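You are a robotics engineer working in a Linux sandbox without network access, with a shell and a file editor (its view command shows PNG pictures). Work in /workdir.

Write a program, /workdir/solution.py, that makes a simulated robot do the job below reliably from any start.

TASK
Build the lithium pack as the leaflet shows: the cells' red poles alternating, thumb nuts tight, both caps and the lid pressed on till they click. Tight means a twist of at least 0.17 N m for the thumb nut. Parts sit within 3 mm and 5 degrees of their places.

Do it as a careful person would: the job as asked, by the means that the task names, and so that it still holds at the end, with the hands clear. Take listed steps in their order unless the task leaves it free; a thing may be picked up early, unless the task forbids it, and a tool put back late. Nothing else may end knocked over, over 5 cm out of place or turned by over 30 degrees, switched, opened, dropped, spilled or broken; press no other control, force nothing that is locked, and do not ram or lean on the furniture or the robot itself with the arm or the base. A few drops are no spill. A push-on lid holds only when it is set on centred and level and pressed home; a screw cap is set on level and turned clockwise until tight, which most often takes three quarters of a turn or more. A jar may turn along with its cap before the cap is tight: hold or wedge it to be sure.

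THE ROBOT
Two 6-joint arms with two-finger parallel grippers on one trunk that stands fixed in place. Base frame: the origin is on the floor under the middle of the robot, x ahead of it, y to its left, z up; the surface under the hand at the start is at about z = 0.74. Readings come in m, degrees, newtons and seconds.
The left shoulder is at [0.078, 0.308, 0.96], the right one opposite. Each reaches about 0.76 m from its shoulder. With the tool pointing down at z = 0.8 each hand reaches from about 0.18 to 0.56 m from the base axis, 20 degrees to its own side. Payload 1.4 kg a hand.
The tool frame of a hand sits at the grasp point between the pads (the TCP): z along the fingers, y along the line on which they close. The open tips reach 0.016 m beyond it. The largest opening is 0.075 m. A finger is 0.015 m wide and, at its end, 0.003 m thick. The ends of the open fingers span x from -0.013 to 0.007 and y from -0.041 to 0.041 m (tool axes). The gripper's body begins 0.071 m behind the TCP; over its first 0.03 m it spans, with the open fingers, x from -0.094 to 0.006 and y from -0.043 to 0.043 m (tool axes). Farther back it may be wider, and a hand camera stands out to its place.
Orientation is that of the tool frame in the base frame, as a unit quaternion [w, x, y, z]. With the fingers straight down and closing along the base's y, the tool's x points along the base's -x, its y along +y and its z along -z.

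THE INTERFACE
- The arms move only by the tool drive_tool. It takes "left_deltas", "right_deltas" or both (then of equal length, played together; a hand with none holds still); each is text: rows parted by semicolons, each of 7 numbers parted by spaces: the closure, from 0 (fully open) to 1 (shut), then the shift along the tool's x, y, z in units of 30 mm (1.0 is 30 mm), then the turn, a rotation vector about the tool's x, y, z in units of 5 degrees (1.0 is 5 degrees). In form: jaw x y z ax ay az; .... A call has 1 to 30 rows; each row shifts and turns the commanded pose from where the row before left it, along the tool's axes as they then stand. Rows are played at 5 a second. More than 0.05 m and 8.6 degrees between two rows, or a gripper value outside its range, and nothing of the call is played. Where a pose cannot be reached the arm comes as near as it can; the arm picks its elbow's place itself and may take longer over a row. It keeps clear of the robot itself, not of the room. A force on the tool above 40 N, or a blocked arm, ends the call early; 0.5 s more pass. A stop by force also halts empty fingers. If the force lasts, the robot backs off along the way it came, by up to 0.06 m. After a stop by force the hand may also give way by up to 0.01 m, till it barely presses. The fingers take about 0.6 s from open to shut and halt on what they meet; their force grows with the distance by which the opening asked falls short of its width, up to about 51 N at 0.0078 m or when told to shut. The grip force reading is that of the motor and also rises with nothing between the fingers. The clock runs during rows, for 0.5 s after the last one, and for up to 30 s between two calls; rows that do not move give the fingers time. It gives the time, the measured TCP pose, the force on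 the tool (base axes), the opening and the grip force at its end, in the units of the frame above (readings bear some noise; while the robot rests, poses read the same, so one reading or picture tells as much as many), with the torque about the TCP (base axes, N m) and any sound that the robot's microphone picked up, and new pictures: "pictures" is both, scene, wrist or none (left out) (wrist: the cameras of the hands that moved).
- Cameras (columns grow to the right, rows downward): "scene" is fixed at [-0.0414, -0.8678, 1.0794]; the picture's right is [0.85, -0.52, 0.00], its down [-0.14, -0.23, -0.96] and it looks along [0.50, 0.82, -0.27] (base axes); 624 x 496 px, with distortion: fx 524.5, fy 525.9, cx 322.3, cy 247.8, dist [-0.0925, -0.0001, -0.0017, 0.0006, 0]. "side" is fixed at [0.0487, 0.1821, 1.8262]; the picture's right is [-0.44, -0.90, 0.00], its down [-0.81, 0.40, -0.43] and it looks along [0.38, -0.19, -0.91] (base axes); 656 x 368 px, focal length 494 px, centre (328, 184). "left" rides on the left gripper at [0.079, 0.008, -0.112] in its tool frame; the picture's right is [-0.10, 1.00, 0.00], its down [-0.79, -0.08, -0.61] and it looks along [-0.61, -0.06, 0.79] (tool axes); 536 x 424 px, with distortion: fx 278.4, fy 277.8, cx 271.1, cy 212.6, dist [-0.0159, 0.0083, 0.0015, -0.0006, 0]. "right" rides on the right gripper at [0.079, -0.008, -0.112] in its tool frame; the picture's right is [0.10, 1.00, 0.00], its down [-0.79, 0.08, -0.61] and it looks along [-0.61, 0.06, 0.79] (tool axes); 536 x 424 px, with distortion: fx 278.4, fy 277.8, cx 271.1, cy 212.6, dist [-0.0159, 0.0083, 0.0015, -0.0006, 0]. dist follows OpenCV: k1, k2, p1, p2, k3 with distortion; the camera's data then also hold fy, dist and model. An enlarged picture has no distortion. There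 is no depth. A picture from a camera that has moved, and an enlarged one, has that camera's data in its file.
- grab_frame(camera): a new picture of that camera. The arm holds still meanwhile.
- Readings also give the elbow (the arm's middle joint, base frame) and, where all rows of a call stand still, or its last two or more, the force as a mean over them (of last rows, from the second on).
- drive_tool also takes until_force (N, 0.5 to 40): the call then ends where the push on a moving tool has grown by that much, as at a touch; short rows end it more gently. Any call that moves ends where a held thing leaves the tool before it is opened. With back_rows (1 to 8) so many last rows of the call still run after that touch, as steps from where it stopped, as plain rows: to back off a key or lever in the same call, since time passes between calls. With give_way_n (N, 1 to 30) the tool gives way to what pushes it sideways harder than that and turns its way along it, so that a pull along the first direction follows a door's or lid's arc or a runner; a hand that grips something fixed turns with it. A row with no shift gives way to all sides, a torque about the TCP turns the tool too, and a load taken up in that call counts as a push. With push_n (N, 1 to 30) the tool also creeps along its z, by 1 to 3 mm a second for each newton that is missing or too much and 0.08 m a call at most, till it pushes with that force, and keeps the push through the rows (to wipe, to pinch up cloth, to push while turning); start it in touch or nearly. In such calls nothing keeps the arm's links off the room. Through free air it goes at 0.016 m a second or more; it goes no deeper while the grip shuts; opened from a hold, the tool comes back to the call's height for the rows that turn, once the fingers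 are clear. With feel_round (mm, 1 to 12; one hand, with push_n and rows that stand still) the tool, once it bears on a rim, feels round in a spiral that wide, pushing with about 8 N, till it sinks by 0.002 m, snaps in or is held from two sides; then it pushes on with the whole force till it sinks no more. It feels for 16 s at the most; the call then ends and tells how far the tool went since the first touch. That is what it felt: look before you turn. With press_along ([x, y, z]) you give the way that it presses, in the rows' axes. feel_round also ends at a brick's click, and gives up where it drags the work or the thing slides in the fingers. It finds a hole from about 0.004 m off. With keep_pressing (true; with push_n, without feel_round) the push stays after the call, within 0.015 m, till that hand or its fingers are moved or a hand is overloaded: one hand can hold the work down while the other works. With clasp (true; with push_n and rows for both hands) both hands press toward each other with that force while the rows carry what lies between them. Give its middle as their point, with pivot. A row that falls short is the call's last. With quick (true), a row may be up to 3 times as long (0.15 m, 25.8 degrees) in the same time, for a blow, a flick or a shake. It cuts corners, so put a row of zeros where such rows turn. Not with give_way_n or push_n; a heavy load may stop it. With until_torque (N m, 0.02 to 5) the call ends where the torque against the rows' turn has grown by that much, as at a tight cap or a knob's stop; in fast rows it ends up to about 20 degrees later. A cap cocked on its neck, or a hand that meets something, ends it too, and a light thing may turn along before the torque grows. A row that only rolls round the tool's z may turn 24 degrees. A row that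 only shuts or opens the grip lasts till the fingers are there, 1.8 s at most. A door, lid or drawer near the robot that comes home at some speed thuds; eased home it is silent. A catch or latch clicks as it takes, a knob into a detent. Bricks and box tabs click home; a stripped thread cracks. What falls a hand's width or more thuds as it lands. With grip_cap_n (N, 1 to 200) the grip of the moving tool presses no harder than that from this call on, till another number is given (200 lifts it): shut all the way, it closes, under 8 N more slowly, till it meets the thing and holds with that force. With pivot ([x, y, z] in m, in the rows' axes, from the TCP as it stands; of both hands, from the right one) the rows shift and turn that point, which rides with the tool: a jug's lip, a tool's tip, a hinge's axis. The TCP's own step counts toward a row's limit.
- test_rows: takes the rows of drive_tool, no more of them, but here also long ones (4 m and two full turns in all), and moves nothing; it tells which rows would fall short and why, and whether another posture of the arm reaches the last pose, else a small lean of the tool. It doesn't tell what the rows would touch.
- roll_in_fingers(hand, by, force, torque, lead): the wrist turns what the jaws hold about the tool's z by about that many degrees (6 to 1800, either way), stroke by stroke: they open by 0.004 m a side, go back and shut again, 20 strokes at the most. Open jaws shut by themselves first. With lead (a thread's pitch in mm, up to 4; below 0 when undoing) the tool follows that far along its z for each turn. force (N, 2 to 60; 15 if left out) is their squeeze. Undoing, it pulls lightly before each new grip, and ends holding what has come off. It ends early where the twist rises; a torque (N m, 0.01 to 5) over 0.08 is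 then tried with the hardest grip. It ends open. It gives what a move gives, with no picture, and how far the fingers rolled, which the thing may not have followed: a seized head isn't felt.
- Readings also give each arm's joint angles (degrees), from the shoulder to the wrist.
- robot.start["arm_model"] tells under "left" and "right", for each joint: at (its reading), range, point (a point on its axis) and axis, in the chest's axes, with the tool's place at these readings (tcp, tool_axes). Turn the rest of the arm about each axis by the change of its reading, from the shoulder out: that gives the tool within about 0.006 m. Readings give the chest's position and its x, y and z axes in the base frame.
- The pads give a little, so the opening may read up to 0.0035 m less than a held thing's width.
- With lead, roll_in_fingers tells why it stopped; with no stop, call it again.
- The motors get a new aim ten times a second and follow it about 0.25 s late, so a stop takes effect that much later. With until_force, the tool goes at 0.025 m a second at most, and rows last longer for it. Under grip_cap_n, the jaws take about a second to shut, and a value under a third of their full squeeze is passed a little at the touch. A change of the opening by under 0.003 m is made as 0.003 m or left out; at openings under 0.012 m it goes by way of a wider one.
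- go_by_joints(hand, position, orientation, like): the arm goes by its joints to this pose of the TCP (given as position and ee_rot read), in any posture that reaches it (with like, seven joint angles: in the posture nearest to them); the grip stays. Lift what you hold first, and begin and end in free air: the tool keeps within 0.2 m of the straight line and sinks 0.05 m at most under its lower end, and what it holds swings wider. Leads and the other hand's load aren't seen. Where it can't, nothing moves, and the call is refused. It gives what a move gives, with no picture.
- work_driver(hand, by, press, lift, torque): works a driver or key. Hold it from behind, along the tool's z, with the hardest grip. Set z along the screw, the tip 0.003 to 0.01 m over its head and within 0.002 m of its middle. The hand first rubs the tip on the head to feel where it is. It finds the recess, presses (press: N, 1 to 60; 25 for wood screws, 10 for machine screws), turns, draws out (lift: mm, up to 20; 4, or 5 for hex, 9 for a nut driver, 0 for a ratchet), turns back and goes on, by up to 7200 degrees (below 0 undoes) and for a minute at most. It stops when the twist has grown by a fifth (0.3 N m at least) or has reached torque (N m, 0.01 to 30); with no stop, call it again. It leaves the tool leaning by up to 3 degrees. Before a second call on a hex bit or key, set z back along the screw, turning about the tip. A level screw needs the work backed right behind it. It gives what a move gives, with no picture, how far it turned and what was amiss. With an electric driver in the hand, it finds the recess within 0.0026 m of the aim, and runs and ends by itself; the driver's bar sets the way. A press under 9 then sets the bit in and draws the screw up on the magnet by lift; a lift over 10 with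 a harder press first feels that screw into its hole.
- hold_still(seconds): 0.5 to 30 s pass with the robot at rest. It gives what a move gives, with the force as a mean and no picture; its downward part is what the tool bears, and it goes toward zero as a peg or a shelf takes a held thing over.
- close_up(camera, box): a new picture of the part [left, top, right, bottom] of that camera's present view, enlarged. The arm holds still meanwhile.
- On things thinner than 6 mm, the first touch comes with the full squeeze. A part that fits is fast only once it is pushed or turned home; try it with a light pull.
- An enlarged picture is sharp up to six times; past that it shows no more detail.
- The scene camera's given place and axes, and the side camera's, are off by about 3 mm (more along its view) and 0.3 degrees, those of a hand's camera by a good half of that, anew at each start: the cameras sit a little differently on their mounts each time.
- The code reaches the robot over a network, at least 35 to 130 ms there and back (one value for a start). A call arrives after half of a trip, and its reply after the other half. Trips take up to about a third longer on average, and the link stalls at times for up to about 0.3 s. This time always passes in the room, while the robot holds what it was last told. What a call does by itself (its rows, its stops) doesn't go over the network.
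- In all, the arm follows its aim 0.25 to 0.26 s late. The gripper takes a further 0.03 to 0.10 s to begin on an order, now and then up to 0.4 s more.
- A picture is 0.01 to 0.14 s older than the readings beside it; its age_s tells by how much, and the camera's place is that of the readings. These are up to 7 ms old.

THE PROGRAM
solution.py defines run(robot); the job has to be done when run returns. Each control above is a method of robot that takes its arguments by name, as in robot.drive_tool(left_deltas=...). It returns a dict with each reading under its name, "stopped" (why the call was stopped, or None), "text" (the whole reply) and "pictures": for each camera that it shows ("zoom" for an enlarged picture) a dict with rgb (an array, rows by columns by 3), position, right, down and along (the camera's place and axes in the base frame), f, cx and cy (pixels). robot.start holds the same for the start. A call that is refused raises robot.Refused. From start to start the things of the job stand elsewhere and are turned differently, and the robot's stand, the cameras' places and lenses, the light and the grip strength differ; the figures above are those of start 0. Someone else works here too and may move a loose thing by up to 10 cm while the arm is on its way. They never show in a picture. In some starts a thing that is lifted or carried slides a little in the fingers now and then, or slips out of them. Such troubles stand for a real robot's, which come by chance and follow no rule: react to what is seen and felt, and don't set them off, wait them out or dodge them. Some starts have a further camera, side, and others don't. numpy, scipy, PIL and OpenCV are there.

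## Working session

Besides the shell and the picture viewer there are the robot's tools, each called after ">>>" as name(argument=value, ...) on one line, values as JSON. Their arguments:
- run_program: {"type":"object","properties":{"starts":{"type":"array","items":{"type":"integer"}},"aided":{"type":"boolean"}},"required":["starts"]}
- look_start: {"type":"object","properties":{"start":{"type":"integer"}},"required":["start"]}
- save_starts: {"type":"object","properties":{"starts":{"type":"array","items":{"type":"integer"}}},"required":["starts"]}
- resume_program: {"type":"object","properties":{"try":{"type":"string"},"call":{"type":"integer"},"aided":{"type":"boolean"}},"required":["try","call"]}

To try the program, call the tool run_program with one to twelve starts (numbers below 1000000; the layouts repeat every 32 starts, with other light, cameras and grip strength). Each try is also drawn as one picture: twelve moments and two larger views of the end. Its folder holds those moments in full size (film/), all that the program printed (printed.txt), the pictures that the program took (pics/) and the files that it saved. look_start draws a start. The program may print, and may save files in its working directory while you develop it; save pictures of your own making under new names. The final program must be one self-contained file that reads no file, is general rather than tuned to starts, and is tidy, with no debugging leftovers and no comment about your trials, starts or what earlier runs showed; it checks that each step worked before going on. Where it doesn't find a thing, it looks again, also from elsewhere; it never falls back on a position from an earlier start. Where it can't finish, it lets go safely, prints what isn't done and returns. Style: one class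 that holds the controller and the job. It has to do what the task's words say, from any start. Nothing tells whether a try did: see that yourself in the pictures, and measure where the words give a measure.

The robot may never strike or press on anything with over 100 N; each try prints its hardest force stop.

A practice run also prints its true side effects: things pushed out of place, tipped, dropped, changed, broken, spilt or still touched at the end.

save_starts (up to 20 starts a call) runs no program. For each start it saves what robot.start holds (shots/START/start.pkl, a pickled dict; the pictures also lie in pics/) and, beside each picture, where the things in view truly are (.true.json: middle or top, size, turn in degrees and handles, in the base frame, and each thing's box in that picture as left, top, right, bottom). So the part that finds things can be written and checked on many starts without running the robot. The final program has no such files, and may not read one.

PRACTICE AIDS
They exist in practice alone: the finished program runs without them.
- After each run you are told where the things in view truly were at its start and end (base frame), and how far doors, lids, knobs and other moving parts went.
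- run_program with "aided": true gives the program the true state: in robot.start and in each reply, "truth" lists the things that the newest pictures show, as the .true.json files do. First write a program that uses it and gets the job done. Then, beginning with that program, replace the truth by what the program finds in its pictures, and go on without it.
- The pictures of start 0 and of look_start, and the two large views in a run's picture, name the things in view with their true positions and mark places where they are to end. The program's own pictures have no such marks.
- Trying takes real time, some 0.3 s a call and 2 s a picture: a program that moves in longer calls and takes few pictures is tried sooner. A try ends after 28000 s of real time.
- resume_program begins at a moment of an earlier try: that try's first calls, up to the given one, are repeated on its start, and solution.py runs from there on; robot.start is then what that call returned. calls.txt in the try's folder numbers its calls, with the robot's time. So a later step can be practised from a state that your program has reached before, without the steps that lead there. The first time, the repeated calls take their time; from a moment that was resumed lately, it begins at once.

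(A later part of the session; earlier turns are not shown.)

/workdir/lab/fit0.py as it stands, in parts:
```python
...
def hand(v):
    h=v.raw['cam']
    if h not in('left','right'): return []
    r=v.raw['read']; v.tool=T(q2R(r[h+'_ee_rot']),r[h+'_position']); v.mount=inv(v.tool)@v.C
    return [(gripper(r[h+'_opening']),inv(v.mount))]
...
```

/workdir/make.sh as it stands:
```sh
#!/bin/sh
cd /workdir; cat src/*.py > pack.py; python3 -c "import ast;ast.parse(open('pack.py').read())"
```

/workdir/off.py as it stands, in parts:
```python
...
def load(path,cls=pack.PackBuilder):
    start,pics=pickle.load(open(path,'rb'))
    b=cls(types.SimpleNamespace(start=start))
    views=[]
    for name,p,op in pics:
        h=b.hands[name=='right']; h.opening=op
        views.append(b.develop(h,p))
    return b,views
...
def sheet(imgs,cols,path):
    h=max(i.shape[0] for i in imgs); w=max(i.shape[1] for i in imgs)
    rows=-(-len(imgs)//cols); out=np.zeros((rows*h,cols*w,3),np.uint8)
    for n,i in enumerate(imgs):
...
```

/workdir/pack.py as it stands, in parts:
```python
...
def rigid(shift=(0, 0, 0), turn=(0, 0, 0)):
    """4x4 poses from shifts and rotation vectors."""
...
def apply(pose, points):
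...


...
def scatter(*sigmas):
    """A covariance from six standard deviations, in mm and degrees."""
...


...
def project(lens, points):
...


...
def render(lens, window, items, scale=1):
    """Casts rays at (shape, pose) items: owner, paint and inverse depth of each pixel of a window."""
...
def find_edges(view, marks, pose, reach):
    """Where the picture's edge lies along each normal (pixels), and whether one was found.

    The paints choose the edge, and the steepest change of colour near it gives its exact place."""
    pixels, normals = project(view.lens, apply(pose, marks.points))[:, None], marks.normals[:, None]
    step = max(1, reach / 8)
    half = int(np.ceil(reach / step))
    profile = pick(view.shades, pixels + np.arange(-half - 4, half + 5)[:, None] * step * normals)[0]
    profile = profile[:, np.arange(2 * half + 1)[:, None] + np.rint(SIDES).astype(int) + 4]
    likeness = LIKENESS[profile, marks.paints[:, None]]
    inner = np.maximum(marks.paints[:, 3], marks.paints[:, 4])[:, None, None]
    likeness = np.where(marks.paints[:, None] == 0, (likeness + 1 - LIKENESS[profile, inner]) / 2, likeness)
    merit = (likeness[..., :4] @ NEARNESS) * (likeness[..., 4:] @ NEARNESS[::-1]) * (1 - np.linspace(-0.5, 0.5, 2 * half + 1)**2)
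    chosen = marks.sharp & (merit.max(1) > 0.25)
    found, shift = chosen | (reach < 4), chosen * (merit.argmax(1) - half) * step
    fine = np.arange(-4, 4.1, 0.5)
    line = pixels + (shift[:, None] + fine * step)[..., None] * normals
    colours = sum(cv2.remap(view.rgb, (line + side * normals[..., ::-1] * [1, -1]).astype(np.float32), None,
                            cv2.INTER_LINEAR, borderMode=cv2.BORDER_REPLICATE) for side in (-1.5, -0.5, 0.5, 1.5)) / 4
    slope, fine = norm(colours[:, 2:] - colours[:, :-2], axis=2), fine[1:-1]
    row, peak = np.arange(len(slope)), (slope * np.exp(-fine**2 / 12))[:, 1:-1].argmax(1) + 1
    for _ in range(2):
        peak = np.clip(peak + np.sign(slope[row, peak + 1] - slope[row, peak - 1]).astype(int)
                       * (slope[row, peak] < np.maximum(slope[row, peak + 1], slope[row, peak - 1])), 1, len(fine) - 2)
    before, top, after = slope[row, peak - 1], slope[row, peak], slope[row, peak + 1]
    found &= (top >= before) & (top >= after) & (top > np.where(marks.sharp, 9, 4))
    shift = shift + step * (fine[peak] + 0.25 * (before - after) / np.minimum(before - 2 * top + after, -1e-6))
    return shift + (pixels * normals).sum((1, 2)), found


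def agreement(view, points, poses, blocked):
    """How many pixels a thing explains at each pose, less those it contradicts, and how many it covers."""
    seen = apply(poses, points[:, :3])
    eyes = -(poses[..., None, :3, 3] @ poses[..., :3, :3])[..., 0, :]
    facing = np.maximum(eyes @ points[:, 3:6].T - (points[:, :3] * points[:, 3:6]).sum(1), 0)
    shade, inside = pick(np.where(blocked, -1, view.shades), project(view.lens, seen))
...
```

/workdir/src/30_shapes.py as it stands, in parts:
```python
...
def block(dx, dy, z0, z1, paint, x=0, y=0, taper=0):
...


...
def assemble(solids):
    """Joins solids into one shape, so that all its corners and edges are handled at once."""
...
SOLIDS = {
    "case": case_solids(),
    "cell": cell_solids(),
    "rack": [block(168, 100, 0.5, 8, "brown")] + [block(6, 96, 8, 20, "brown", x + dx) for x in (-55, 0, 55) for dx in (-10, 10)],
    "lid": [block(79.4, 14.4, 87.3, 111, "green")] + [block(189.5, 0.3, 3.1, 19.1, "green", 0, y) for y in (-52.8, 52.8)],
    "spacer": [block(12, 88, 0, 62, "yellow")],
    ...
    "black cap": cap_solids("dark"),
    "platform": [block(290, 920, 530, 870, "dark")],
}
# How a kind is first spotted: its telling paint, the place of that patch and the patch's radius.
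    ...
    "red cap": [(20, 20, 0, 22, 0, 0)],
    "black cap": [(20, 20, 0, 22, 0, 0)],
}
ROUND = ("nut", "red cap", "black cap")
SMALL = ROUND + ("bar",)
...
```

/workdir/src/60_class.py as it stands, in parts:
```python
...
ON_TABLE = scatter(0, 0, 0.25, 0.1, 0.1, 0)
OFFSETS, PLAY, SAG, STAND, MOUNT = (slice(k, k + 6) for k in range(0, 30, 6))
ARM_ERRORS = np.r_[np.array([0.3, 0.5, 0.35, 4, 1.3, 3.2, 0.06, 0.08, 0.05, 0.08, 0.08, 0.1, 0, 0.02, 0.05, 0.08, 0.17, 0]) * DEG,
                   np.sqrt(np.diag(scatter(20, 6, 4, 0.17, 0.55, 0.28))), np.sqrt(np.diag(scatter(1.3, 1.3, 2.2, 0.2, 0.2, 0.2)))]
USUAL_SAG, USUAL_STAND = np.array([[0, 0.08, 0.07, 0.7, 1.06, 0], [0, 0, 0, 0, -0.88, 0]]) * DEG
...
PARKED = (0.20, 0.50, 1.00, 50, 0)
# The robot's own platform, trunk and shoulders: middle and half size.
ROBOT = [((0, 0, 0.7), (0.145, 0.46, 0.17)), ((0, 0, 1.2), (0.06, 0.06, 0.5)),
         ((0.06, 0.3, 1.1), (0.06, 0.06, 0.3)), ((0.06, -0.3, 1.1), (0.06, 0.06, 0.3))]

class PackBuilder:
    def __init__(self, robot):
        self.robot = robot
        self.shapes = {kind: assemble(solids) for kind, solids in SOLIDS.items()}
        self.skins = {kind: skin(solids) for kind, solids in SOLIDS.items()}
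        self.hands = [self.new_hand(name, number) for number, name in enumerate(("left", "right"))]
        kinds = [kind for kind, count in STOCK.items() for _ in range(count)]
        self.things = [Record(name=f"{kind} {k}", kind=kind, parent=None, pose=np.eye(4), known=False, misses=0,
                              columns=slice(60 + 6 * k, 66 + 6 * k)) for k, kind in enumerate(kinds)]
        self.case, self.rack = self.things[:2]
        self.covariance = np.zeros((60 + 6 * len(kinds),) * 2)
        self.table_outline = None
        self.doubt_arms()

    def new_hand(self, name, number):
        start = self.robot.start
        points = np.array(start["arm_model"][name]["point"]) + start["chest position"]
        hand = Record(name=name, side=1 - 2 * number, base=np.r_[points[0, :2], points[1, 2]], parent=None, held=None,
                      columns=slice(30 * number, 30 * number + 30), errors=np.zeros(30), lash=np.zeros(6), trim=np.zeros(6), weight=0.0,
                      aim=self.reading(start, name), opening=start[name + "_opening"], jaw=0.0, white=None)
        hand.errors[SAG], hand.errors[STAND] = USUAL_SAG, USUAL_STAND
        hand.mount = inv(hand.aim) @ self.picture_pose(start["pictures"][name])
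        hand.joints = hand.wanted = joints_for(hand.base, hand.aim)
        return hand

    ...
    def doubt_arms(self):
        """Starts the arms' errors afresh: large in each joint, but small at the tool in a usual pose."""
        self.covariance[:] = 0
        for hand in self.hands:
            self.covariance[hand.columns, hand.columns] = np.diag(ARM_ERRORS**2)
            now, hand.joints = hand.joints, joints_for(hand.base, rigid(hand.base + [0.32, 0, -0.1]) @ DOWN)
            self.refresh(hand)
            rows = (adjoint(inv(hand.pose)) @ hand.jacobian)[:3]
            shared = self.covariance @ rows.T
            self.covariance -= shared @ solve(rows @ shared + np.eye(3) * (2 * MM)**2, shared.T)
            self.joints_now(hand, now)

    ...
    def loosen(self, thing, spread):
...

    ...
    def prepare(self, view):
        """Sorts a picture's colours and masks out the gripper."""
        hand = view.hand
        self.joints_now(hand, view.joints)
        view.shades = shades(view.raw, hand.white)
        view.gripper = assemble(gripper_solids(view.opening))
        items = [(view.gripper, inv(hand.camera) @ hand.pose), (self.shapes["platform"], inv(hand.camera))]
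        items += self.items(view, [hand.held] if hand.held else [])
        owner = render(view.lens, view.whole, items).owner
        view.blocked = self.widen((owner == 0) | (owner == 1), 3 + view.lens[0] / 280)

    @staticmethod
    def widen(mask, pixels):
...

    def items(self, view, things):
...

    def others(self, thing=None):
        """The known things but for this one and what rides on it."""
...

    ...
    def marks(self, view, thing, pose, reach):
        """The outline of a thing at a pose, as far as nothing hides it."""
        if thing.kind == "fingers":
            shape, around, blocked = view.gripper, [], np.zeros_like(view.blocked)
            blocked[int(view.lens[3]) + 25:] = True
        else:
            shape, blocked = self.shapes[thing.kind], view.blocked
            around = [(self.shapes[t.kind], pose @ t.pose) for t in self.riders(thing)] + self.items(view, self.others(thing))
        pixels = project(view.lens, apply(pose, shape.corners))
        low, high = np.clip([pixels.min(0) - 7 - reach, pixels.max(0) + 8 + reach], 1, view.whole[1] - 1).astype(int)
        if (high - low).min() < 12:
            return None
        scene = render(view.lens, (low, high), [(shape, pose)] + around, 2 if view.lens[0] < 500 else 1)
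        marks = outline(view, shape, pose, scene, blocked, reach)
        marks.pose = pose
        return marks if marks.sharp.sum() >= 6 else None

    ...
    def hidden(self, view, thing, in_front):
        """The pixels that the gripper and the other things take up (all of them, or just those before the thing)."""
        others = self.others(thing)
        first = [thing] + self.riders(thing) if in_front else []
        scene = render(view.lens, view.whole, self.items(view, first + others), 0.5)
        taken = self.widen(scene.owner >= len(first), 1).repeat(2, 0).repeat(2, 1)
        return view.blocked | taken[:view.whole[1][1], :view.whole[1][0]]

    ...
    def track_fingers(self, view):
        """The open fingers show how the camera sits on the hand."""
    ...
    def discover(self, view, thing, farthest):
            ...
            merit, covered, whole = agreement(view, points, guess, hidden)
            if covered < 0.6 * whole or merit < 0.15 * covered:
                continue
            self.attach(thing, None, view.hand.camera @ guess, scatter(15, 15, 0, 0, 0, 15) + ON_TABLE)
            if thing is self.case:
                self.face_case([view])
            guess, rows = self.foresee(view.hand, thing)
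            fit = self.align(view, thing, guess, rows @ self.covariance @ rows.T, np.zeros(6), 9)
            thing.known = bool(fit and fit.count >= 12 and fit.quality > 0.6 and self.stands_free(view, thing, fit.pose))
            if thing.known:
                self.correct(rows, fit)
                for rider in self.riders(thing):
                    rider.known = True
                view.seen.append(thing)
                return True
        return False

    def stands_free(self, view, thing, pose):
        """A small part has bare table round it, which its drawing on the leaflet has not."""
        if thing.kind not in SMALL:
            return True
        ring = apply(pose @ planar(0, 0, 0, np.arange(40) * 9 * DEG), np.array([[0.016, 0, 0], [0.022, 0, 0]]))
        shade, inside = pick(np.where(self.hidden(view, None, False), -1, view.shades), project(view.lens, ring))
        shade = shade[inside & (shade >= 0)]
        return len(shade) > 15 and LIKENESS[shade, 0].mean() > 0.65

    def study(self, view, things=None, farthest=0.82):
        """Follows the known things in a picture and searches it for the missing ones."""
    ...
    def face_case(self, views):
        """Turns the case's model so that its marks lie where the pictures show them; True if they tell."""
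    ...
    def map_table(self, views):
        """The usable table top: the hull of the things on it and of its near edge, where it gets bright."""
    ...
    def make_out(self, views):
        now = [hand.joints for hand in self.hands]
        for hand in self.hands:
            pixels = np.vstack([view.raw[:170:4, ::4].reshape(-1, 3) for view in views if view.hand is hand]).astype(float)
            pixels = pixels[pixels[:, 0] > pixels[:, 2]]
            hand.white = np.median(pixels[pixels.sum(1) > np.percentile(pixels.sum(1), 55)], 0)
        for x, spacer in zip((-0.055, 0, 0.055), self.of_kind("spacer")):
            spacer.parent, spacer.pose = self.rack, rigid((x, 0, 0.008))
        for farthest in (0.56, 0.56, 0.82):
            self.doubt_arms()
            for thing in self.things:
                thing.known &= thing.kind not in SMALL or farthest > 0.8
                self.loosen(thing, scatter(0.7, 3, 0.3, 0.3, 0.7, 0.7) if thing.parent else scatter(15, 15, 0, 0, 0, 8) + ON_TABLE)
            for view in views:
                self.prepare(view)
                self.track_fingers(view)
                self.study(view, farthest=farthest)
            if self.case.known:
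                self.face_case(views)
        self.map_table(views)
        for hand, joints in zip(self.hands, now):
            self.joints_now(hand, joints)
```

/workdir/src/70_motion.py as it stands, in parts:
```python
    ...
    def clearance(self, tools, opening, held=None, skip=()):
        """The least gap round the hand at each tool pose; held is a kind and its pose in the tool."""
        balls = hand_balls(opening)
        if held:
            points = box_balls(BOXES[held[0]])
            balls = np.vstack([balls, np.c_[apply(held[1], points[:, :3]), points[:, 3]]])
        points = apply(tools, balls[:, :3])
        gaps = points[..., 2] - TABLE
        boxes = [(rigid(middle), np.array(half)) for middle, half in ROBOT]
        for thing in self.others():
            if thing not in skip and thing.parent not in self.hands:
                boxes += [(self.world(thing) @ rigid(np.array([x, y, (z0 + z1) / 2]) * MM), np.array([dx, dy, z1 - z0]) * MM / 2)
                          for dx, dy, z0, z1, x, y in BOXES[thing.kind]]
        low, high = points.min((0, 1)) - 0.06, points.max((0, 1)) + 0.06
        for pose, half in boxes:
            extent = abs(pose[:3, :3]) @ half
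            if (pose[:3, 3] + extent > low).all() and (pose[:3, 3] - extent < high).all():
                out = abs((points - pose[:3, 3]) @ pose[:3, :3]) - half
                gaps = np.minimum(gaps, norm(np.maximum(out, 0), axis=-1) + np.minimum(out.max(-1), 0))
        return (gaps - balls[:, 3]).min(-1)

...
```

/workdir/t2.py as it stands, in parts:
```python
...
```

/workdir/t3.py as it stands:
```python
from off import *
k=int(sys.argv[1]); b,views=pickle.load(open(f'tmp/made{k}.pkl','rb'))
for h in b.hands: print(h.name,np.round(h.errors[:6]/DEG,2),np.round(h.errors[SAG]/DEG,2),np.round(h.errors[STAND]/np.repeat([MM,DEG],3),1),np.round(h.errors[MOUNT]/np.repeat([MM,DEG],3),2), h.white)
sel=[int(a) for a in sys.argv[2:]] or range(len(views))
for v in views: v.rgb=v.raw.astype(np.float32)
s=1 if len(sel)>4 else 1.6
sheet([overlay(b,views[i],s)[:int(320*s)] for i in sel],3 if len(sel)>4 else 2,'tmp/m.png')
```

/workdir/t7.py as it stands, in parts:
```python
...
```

```bash
cd /workdir && python3 t7.py 0 "black cap" | sed 's/np.int64//;s/np.float64//' | grep -v "0\.[0-4][0-9]*))" | head -20;  python3 t7.py 8 "red cap" | sed 's/np.int64//;s/np.float64//' | head -20; python3 t3.py 4 0 2 3 4 
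```

```text
PASS
PASS
  4 disc black cap 20 [0.477 0.592 0.74 ] 0 reach 9 ((12), (0.58))
  10 disc black cap 20 [ 0.296 -0.478  0.74 ] 0 reach 9 ((61), (1.0))
  11 track black cap 20 [ 0.296 -0.478  0.74 ] 0 reach 4 ((66), (1.0))
PASS
  0 disc black cap 20 [ 0.243 -0.334  0.74 ] 0 reach 9 ((32), (0.56))
  4 disc black cap 20 [0.483 0.591 0.74 ] 0 reach 9 ((13), (0.62))
PASS
0: n=16 bias(6,5,0.6) rms 0.8 l(0.57,-0.32) nut?(0.71,-0.31) r(0.47,-0.41) b(0.48,0.59) edge [0.252, 0.256]
PASS
PASS
  0 disc red cap 19 [ 0.519 -0.042  0.741] 0 reach 9 ((24), (0.42))
  0 disc red cap 19 [ 0.395 -0.031  0.74 ] 0 reach 9 ((33), (0.61))
  0 disc red cap 19 [0.528 0.061 0.74 ] 0 reach 9 ((30), (0.4))
  0 disc red cap 19 [0.528 0.061 0.74 ] 0 reach 9 ((32), (0.47))
  1 disc red cap 19 [ 0.463 -0.211  0.74 ] 0 reach 9 ((53), (1.0))
  7 track red cap 19 [ 0.461 -0.209  0.74 ] 0 reach 3 ((57), (1.0))
  8 track red cap 19 [ 0.462 -0.209  0.74 ] 0 reach 3 ((60), (1.0))
  9 track red cap 19 [ 0.461 -0.209  0.74 ] 0 reach 3 ((58), (1.0))
  10 track red cap 19 [ 0.463 -0.208  0.741] 0 reach 5 ((54), (1.0))
  11 track red cap 19 [ 0.462 -0.209  0.74 ] 0 reach 2 ((58), (1.0))
PASS
  1 disc red cap 19 [ 0.46 -0.21  0.74] 0 reach 9 ((54), (1.0))
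  7 track red cap 19 [ 0.46  -0.208  0.74 ] 0 reach 3 ((57), (1.0))
  8 track red cap 19 [ 0.46  -0.209  0.74 ] 0 reach 3 ((62), (1.0))
  9 track red cap 19 [ 0.46  -0.209  0.74 ] 0 reach 3 ((58), (1.0))
  10 track red cap 19 [ 0.462 -0.208  0.741] 0 reach 5 ((56), (1.0))
  11 track red cap 19 [ 0.461 -0.209  0.74 ] 0 reach 2 ((59), (1.0))
PASS
left [ 0.28  0.02 -0.19 -3.22 -0.72  0.27] [0.   0.07 0.03 0.7  1.01 0.  ] [-25.5  -6.7   1.1   0.   -0.4   0.1] [ 0.85 -1.19 -1.53 -0.15  0.11  0.02] [154. 144. 128.]
right [ 0.23 -0.09  0.02  0.33 -0.23 -0.85] [0.   0.08 0.05 0.66 1.02 0.  ] [-5.7 -9.  -0.3  0.  -0.5  0.1] [ 0.53  0.72  0.47 -0.1   0.23 -0.05] [154. 148. 131.]
```

View /workdir/tmp/m.png

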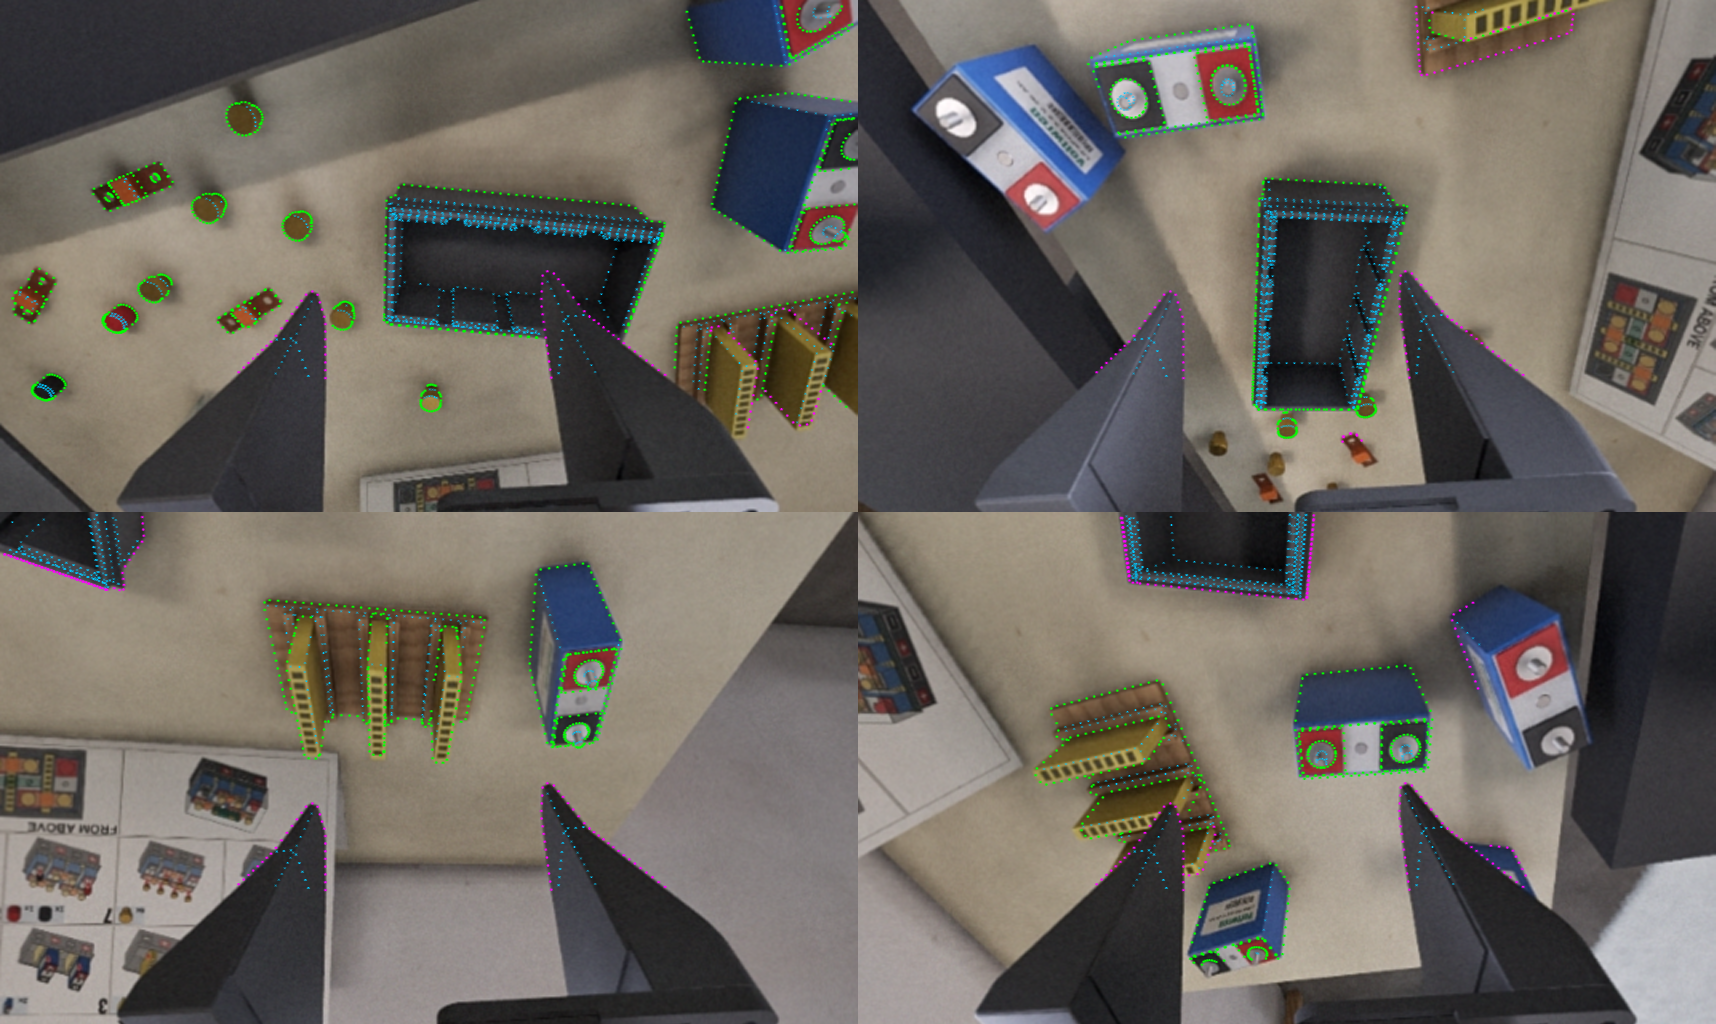

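```bash
cd /workdir && python3 - <<'EOF'
p='src/60_class.py'; s=open(p).read()
s=s.replace('''        owner = render(view.lens, view.whole, items).owner
        view.blocked = self.widen((owner == 0) | (owner == 1), 3 + view.lens[0] / 280)
''','''        view.blocked = self.widen(render(view.lens, view.whole, items).owner == 0, 3 + view.lens[0] / 280)
''')
s=s.replace("items = [(view.gripper, inv(hand.camera) @ hand.pose), (self.shapes[\"platform\"], inv(hand.camera))]\n        items += self.items(view, [hand.held] if hand.held else [])",
"items = [(view.gripper, inv(hand.camera) @ hand.pose)] + self.items(view, [hand.held] if hand.held else [])")
s=s.replace("        self.covariance = np.zeros((60","        self.body = Record(name=\"body\", kind=\"body\", parent=None, pose=np.eye(4))\n        self.covariance = np.zeros((60")
s=s.replace("self.items(view, self.others(thing))","self.items(view, self.others(thing) + [self.body])")
s=s.replace("        others = self.others(thing)\n","        others = self.others(thing) + [self.body]\n")
a=s.index("# The robot's own platform"); b=s.index("\n\nclass PackBuilder")
s=s[:a]+s[b:]
s=s.replace("fit.count >= 12 and fit.quality > 0.6 and self.stands_free(view, thing, fit.pose))","fit.count >= 20 and fit.quality > 0.6 and self.stands_free(view, thing, fit))")
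s=s.replace("def stands_free(self, view, thing, pose):","def stands_free(self, view, thing, fit):").replace("ring = apply(pose @ planar","ring = apply(fit.pose @ planar")
s=s.replace("return len(shade) > 15 and","return fit.quality > 0.75 and len(shade) > 15 and")
s=s.replace("        hand.errors[SAG], hand.errors[STAND] = USUAL_SAG, USUAL_STAND\n","")
s=s.replace('''            self.covariance[hand.columns, hand.columns] = np.diag(ARM_ERRORS**2)
''','''            hand.errors[:] = 0
            hand.errors[SAG], hand.errors[STAND] = USUAL_SAG, USUAL_STAND
            self.covariance[hand.columns, hand.columns] = np.diag(ARM_ERRORS**2)
''')
a=s.index("        for farthest in (0.56"); b=s.index("        self.map_table(views)")
s=s[:a]+'''        for _ in range(2):
            self.doubt_arms()
            for thing in self.things:
                thing.known &= thing.kind not in SMALL
                self.loosen(thing, scatter(0.5, 1, 0.3, 0.3, 0.7, 0.5) if thing.parent else scatter(8, 8, 0, 0, 0, 4) + ON_TABLE)
            for view in views:
                self.prepare(view)
                self.track_fingers(view)
                self.study(view, farthest=0.56)
        for view in views:
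            self.study(view)
        if self.case.known:
            self.face_case(views)
'''+s[b:]
open(p,'w').write(s)
p='src/30_shapes.py'; s=open(p).read()
s=s.replace('''    "platform": [block(290, 920, 530, 870, "dark")],
''','''    "body": [block(280, 910, 760, 860, "dark")],
''')
s=s.replace('''    "black cap": [(20, 20, 0, 22, 0, 0)],
''','''    "black cap": [(20, 20, 0, 22, 0, 0)],
    "body": [(290, 920, 530, 870, 0, 0), (120, 120, 700, 1700, 0, 0)] + [(120, 120, 800, 1400, 60, y) for y in (-300, 300)],
''')
open(p,'w').write(s)
p='src/70_motion.py'; s=open(p).read()
s=s.replace('''        boxes = [(rigid(middle), np.array(half)) for middle, half in ROBOT]
        for thing in self.others():
''','''        boxes = []
        for thing in self.others() + [self.body]:
''')
open(p,'w').write(s)
EOF
./make.sh; cat > t14.py <<'EOF'
from off import *
# where is the platform?  back-project on two views
b,views=pickle.load(open('tmp/made4.pkl','rb')); imgs=[]
b.body=Record(name='body',kind='body',parent=None,pose=np.eye(4)); b.shapes={kind: assemble(s) for kind,s in SOLIDS.items()}
for n in (0,2,4,6,8,10):
    v=views[n]; b.prepare(v); img=np.uint8(255*(v.raw/255.)**0.55).copy(); sh=b.shapes['body']
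    for e in sh.edges:
        pts=apply(inv(v.hand.camera),np.linspace(sh.corners[e[0]],sh.corners[e[1]],120)); pts=pts[pts[:,2]>0.02]
        for p in project(v.lens,pts):
            if abs(p).max()<2000: cv2.circle(img,(int(p[0]),int(p[1])),1,(0,255,0) if sh.corners[e[0],2]>0.8 and sh.corners[e[1],2]>0.8 else (255,0,0),-1)
    imgs.append(img)
sheet(imgs,3,'tmp/m.png')
EOF
python3 t14.py; python3 t2.py
```

```text
0: n=16 bias(2,2,0.4) rms 0.7 l(0.56,-0.32) nut?(0.71,-0.32) r(0.47,-0.41) b(0.29,-0.48) edge [0.25, 0.252] t=11
1: n=16 bias(-1,0,-0.1) rms 0.6 l(0.39,-0.30) nut?(0.29,-0.46) r(0.39,-0.06) b(0.54,-0.30) edge [0.182, 0.154] t=9
2: n=16 bias(-1,-0,-0.1) rms 0.9 l(0.71,-0.29) nut?(0.55,-0.11) r(0.40,-0.34) b(0.38,-0.42) edge [0.248, 0.248] t=10
3: n=16 bias(1,-1,-0.1) rms 1.6 l(0.60,-0.34) nut?(0.66,-0.01) r(0.31,-0.31) b(0.31,-0.20) edge [0.25, 0.248] t=7
4: n=16 bias(-1,1,-0.1) rms 0.4 l(0.53,-0.25) nut?(0.48,0.02) r(0.31,-0.26) b(0.37,-0.40) edge [0.148, 0.16] t=9
5: n=16 bias(-1,-0,-0.2) rms 0.9 l(0.63,-0.49) nut?(0.44,-0.19) r(0.50,-0.47) b(0.49,-0.43) edge [0.298, 0.296] t=11
6: n=16 bias(-1,0,0.1) rms 0.7 l(0.39,-0.13) nut?(0.28,0.02) r(0.73,0.04) b(0.40,-0.29) edge [0.248, 0.248] t=8
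7: n=16 bias(0,-1,0.2) rms 0.9 l(0.54,-0.35) nut?(0.44,-0.15) r(0.31,-0.47) b(0.49,-0.20) edge [0.248, 0.25] t=9
8: n=16 bias(-1,-0,-0.2) rms 0.6 l(0.68,-0.35) nut?(0.57,-0.24) r(0.46,-0.21) b(0.40,-0.13) edge [0.296, 0.296] t=10
9: n=16 bias(-2,0,0.2) rms 0.8 l(0.51,-0.27) NO:nut 18 r(0.24,-0.14) b(0.38,-0.23) edge [0.202, 0.202] t=8
10: n=16 bias(-3,-0,-0.2) rms 0.6 l(0.47,-0.34) nut?(0.31,-0.47) r(0.38,-0.17) b(0.24,-0.30) edge [0.156, 0.156] t=9
11: n=16 bias(-0,-1,0.0) rms 1.0 l(0.52,-0.54) nut?(0.52,-0.38) r(0.35,-0.35) b(0.19,-0.48) edge [0.156, 0.156] t=10
12: n=16 bias(0,-1,0.1) rms 0.7 l(0.65,-0.30) nut?(0.36,-0.15) r(0.22,-0.04) b(0.42,-0.11) edge [0.206, 0.204] t=8
13: n=16 bias(-0,0,0.1) rms 0.8 l(0.59,-0.46) nut?(0.43,-0.20) r(0.28,-0.50) b(0.42,-0.48) edge [0.25, 0.25] t=11
14: n=16 bias(0,-1,0.0) rms 0.7 l(0.64,-0.35) nut?(0.43,-0.50) r(0.45,-0.46) b(0.31,-0.35) edge [0.204, 0.204] t=10
15: n=16 bias(-2,0,0.4) rms 1.2 l(0.74,-0.33) nut?(0.41,-0.23) r(0.37,-0.32) b(0.33,-0.37) edge [0.294, 0.296] t=10
```

View /workdir/tmp/m.png

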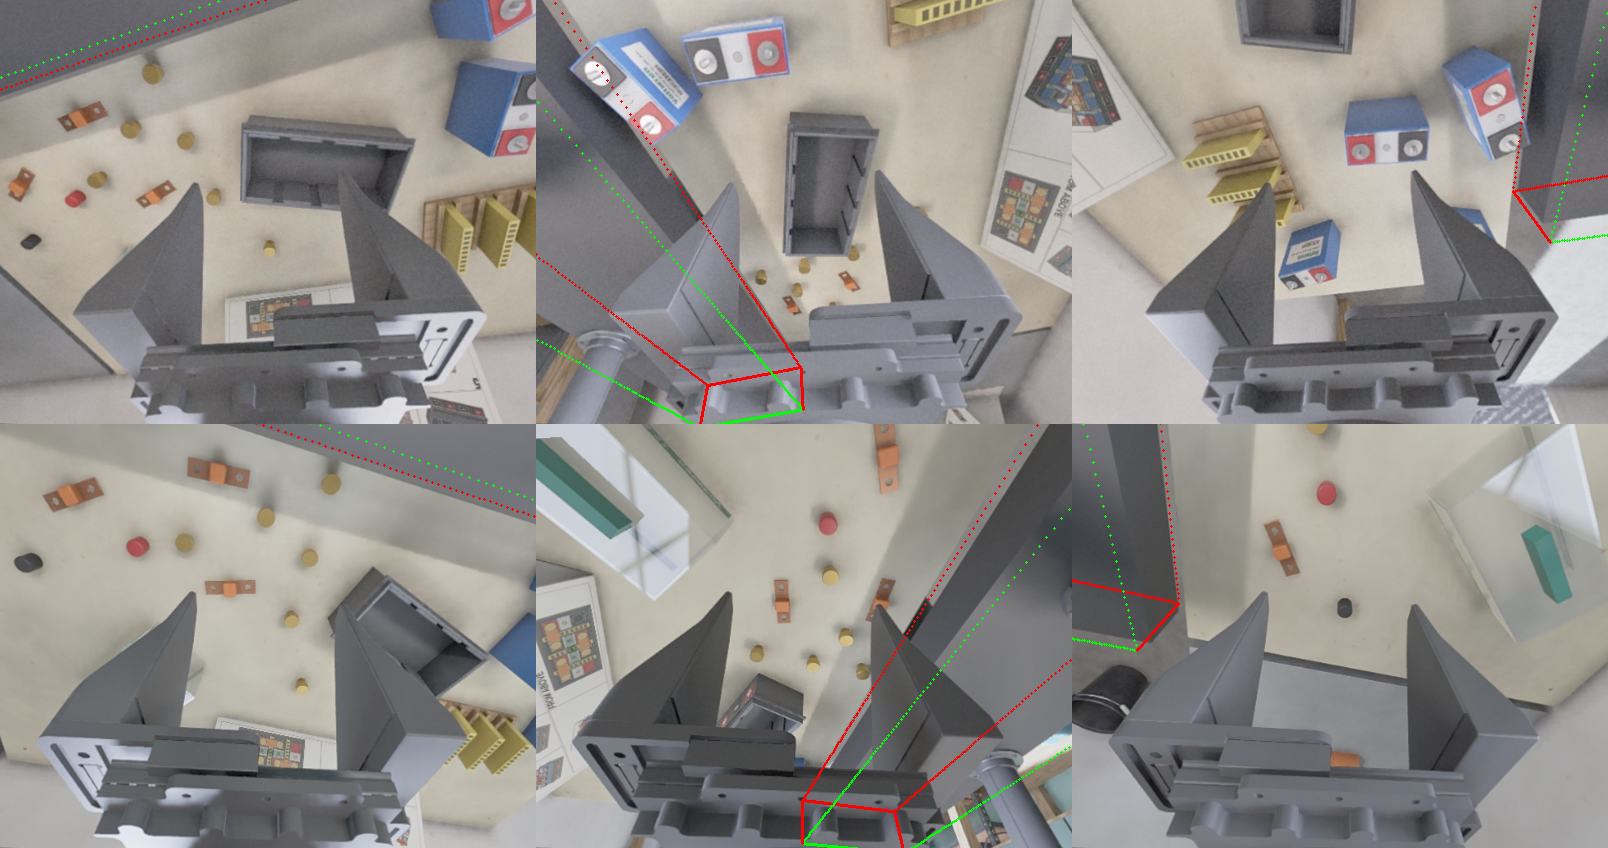

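```bash
cd /workdir && sed -i 's/block(280, 910, 760, 860, "dark")/block(308, 900, 785, 835, "dark")/; s/(290, 920, 530, 870, 0, 0)/(314, 910, 530, 840, 0, 0)/' src/30_shapes.py && ./make.sh
python3 -c "
import pickle
s=pickle.load(open('shots/0/start.pkl','rb'))['arm_model']['left']
print(s['at']);print(s['range'])"; ls runs; grep -c . runs/00[78]*/calls.txt
```

```text
[-23.59, 5.53, 0.0, 99.3, 74.81, 90.6, -23.43]
[[-148.0, 173.0], [-88.0, 118.0], [0.0, 0.0], [2.0, 175.0], [-88.0, 88.0], [2.0, 178.0], [-118.0, 118.0]]
002_start0
003_start0
004_start12
004_start14
004_start2
005_start0
006_start14
006_start2
006_start4
007_start14
008_start14
008_start46
009_start0
009_start1
010_start2
010_start3
010_start4
010_start5
010_start6
010_start7
010_start8
011_start10
011_start11
011_start12
011_start13
011_start14
011_start15
011_start9
runs/007_start14/calls.txt:25
runs/008_start14/calls.txt:95
runs/008_start46/calls.txt:95
```

```bash
cd /workdir; ls; ls src; wc -l src/*; cat make.sh; cat solution.py
```

```text
__pycache__
dev.py
kin.py
lab
make.sh
mont.py
off.py
pack.py
pics
runs
shots
solution.py
src
start0
t1.py
t10.py
t11.py
t12.py
t13.py
t14.py
t2.py
t3.py
t4.py
t5.py
t6.py
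t7.py
t8.py
t9.py
tmp
10_head.py
20_colour.py
30_shapes.py
40_picture.py
60_class.py
70_motion.py
90_run.py
  115 src/10_head.py
   41 src/20_colour.py
  152 src/30_shapes.py
  122 src/40_picture.py
  427 src/60_class.py
  113 src/70_motion.py
    3 src/90_run.py
  973 total
#!/bin/sh
cd /workdir; cat src/*.py > pack.py; python3 -c "import ast;ast.parse(open('pack.py').read())"
import os; os.environ['OPENBLAS_NUM_THREADS']='1'
import sys; sys.path.insert(0,'/workdir')
import pickle, pack
def run(robot):
    class B(pack.PackBuilder):
        def develop(s,hand,p): s.pics.append((hand.name,dict(p),hand.opening)); return super().develop(hand,p)
        def make_out(s,views): pass
    b=B(robot); b.pics=[]; b.survey()
    pickle.dump((dict(robot.start),b.pics),open('survey.pkl','wb'))
```

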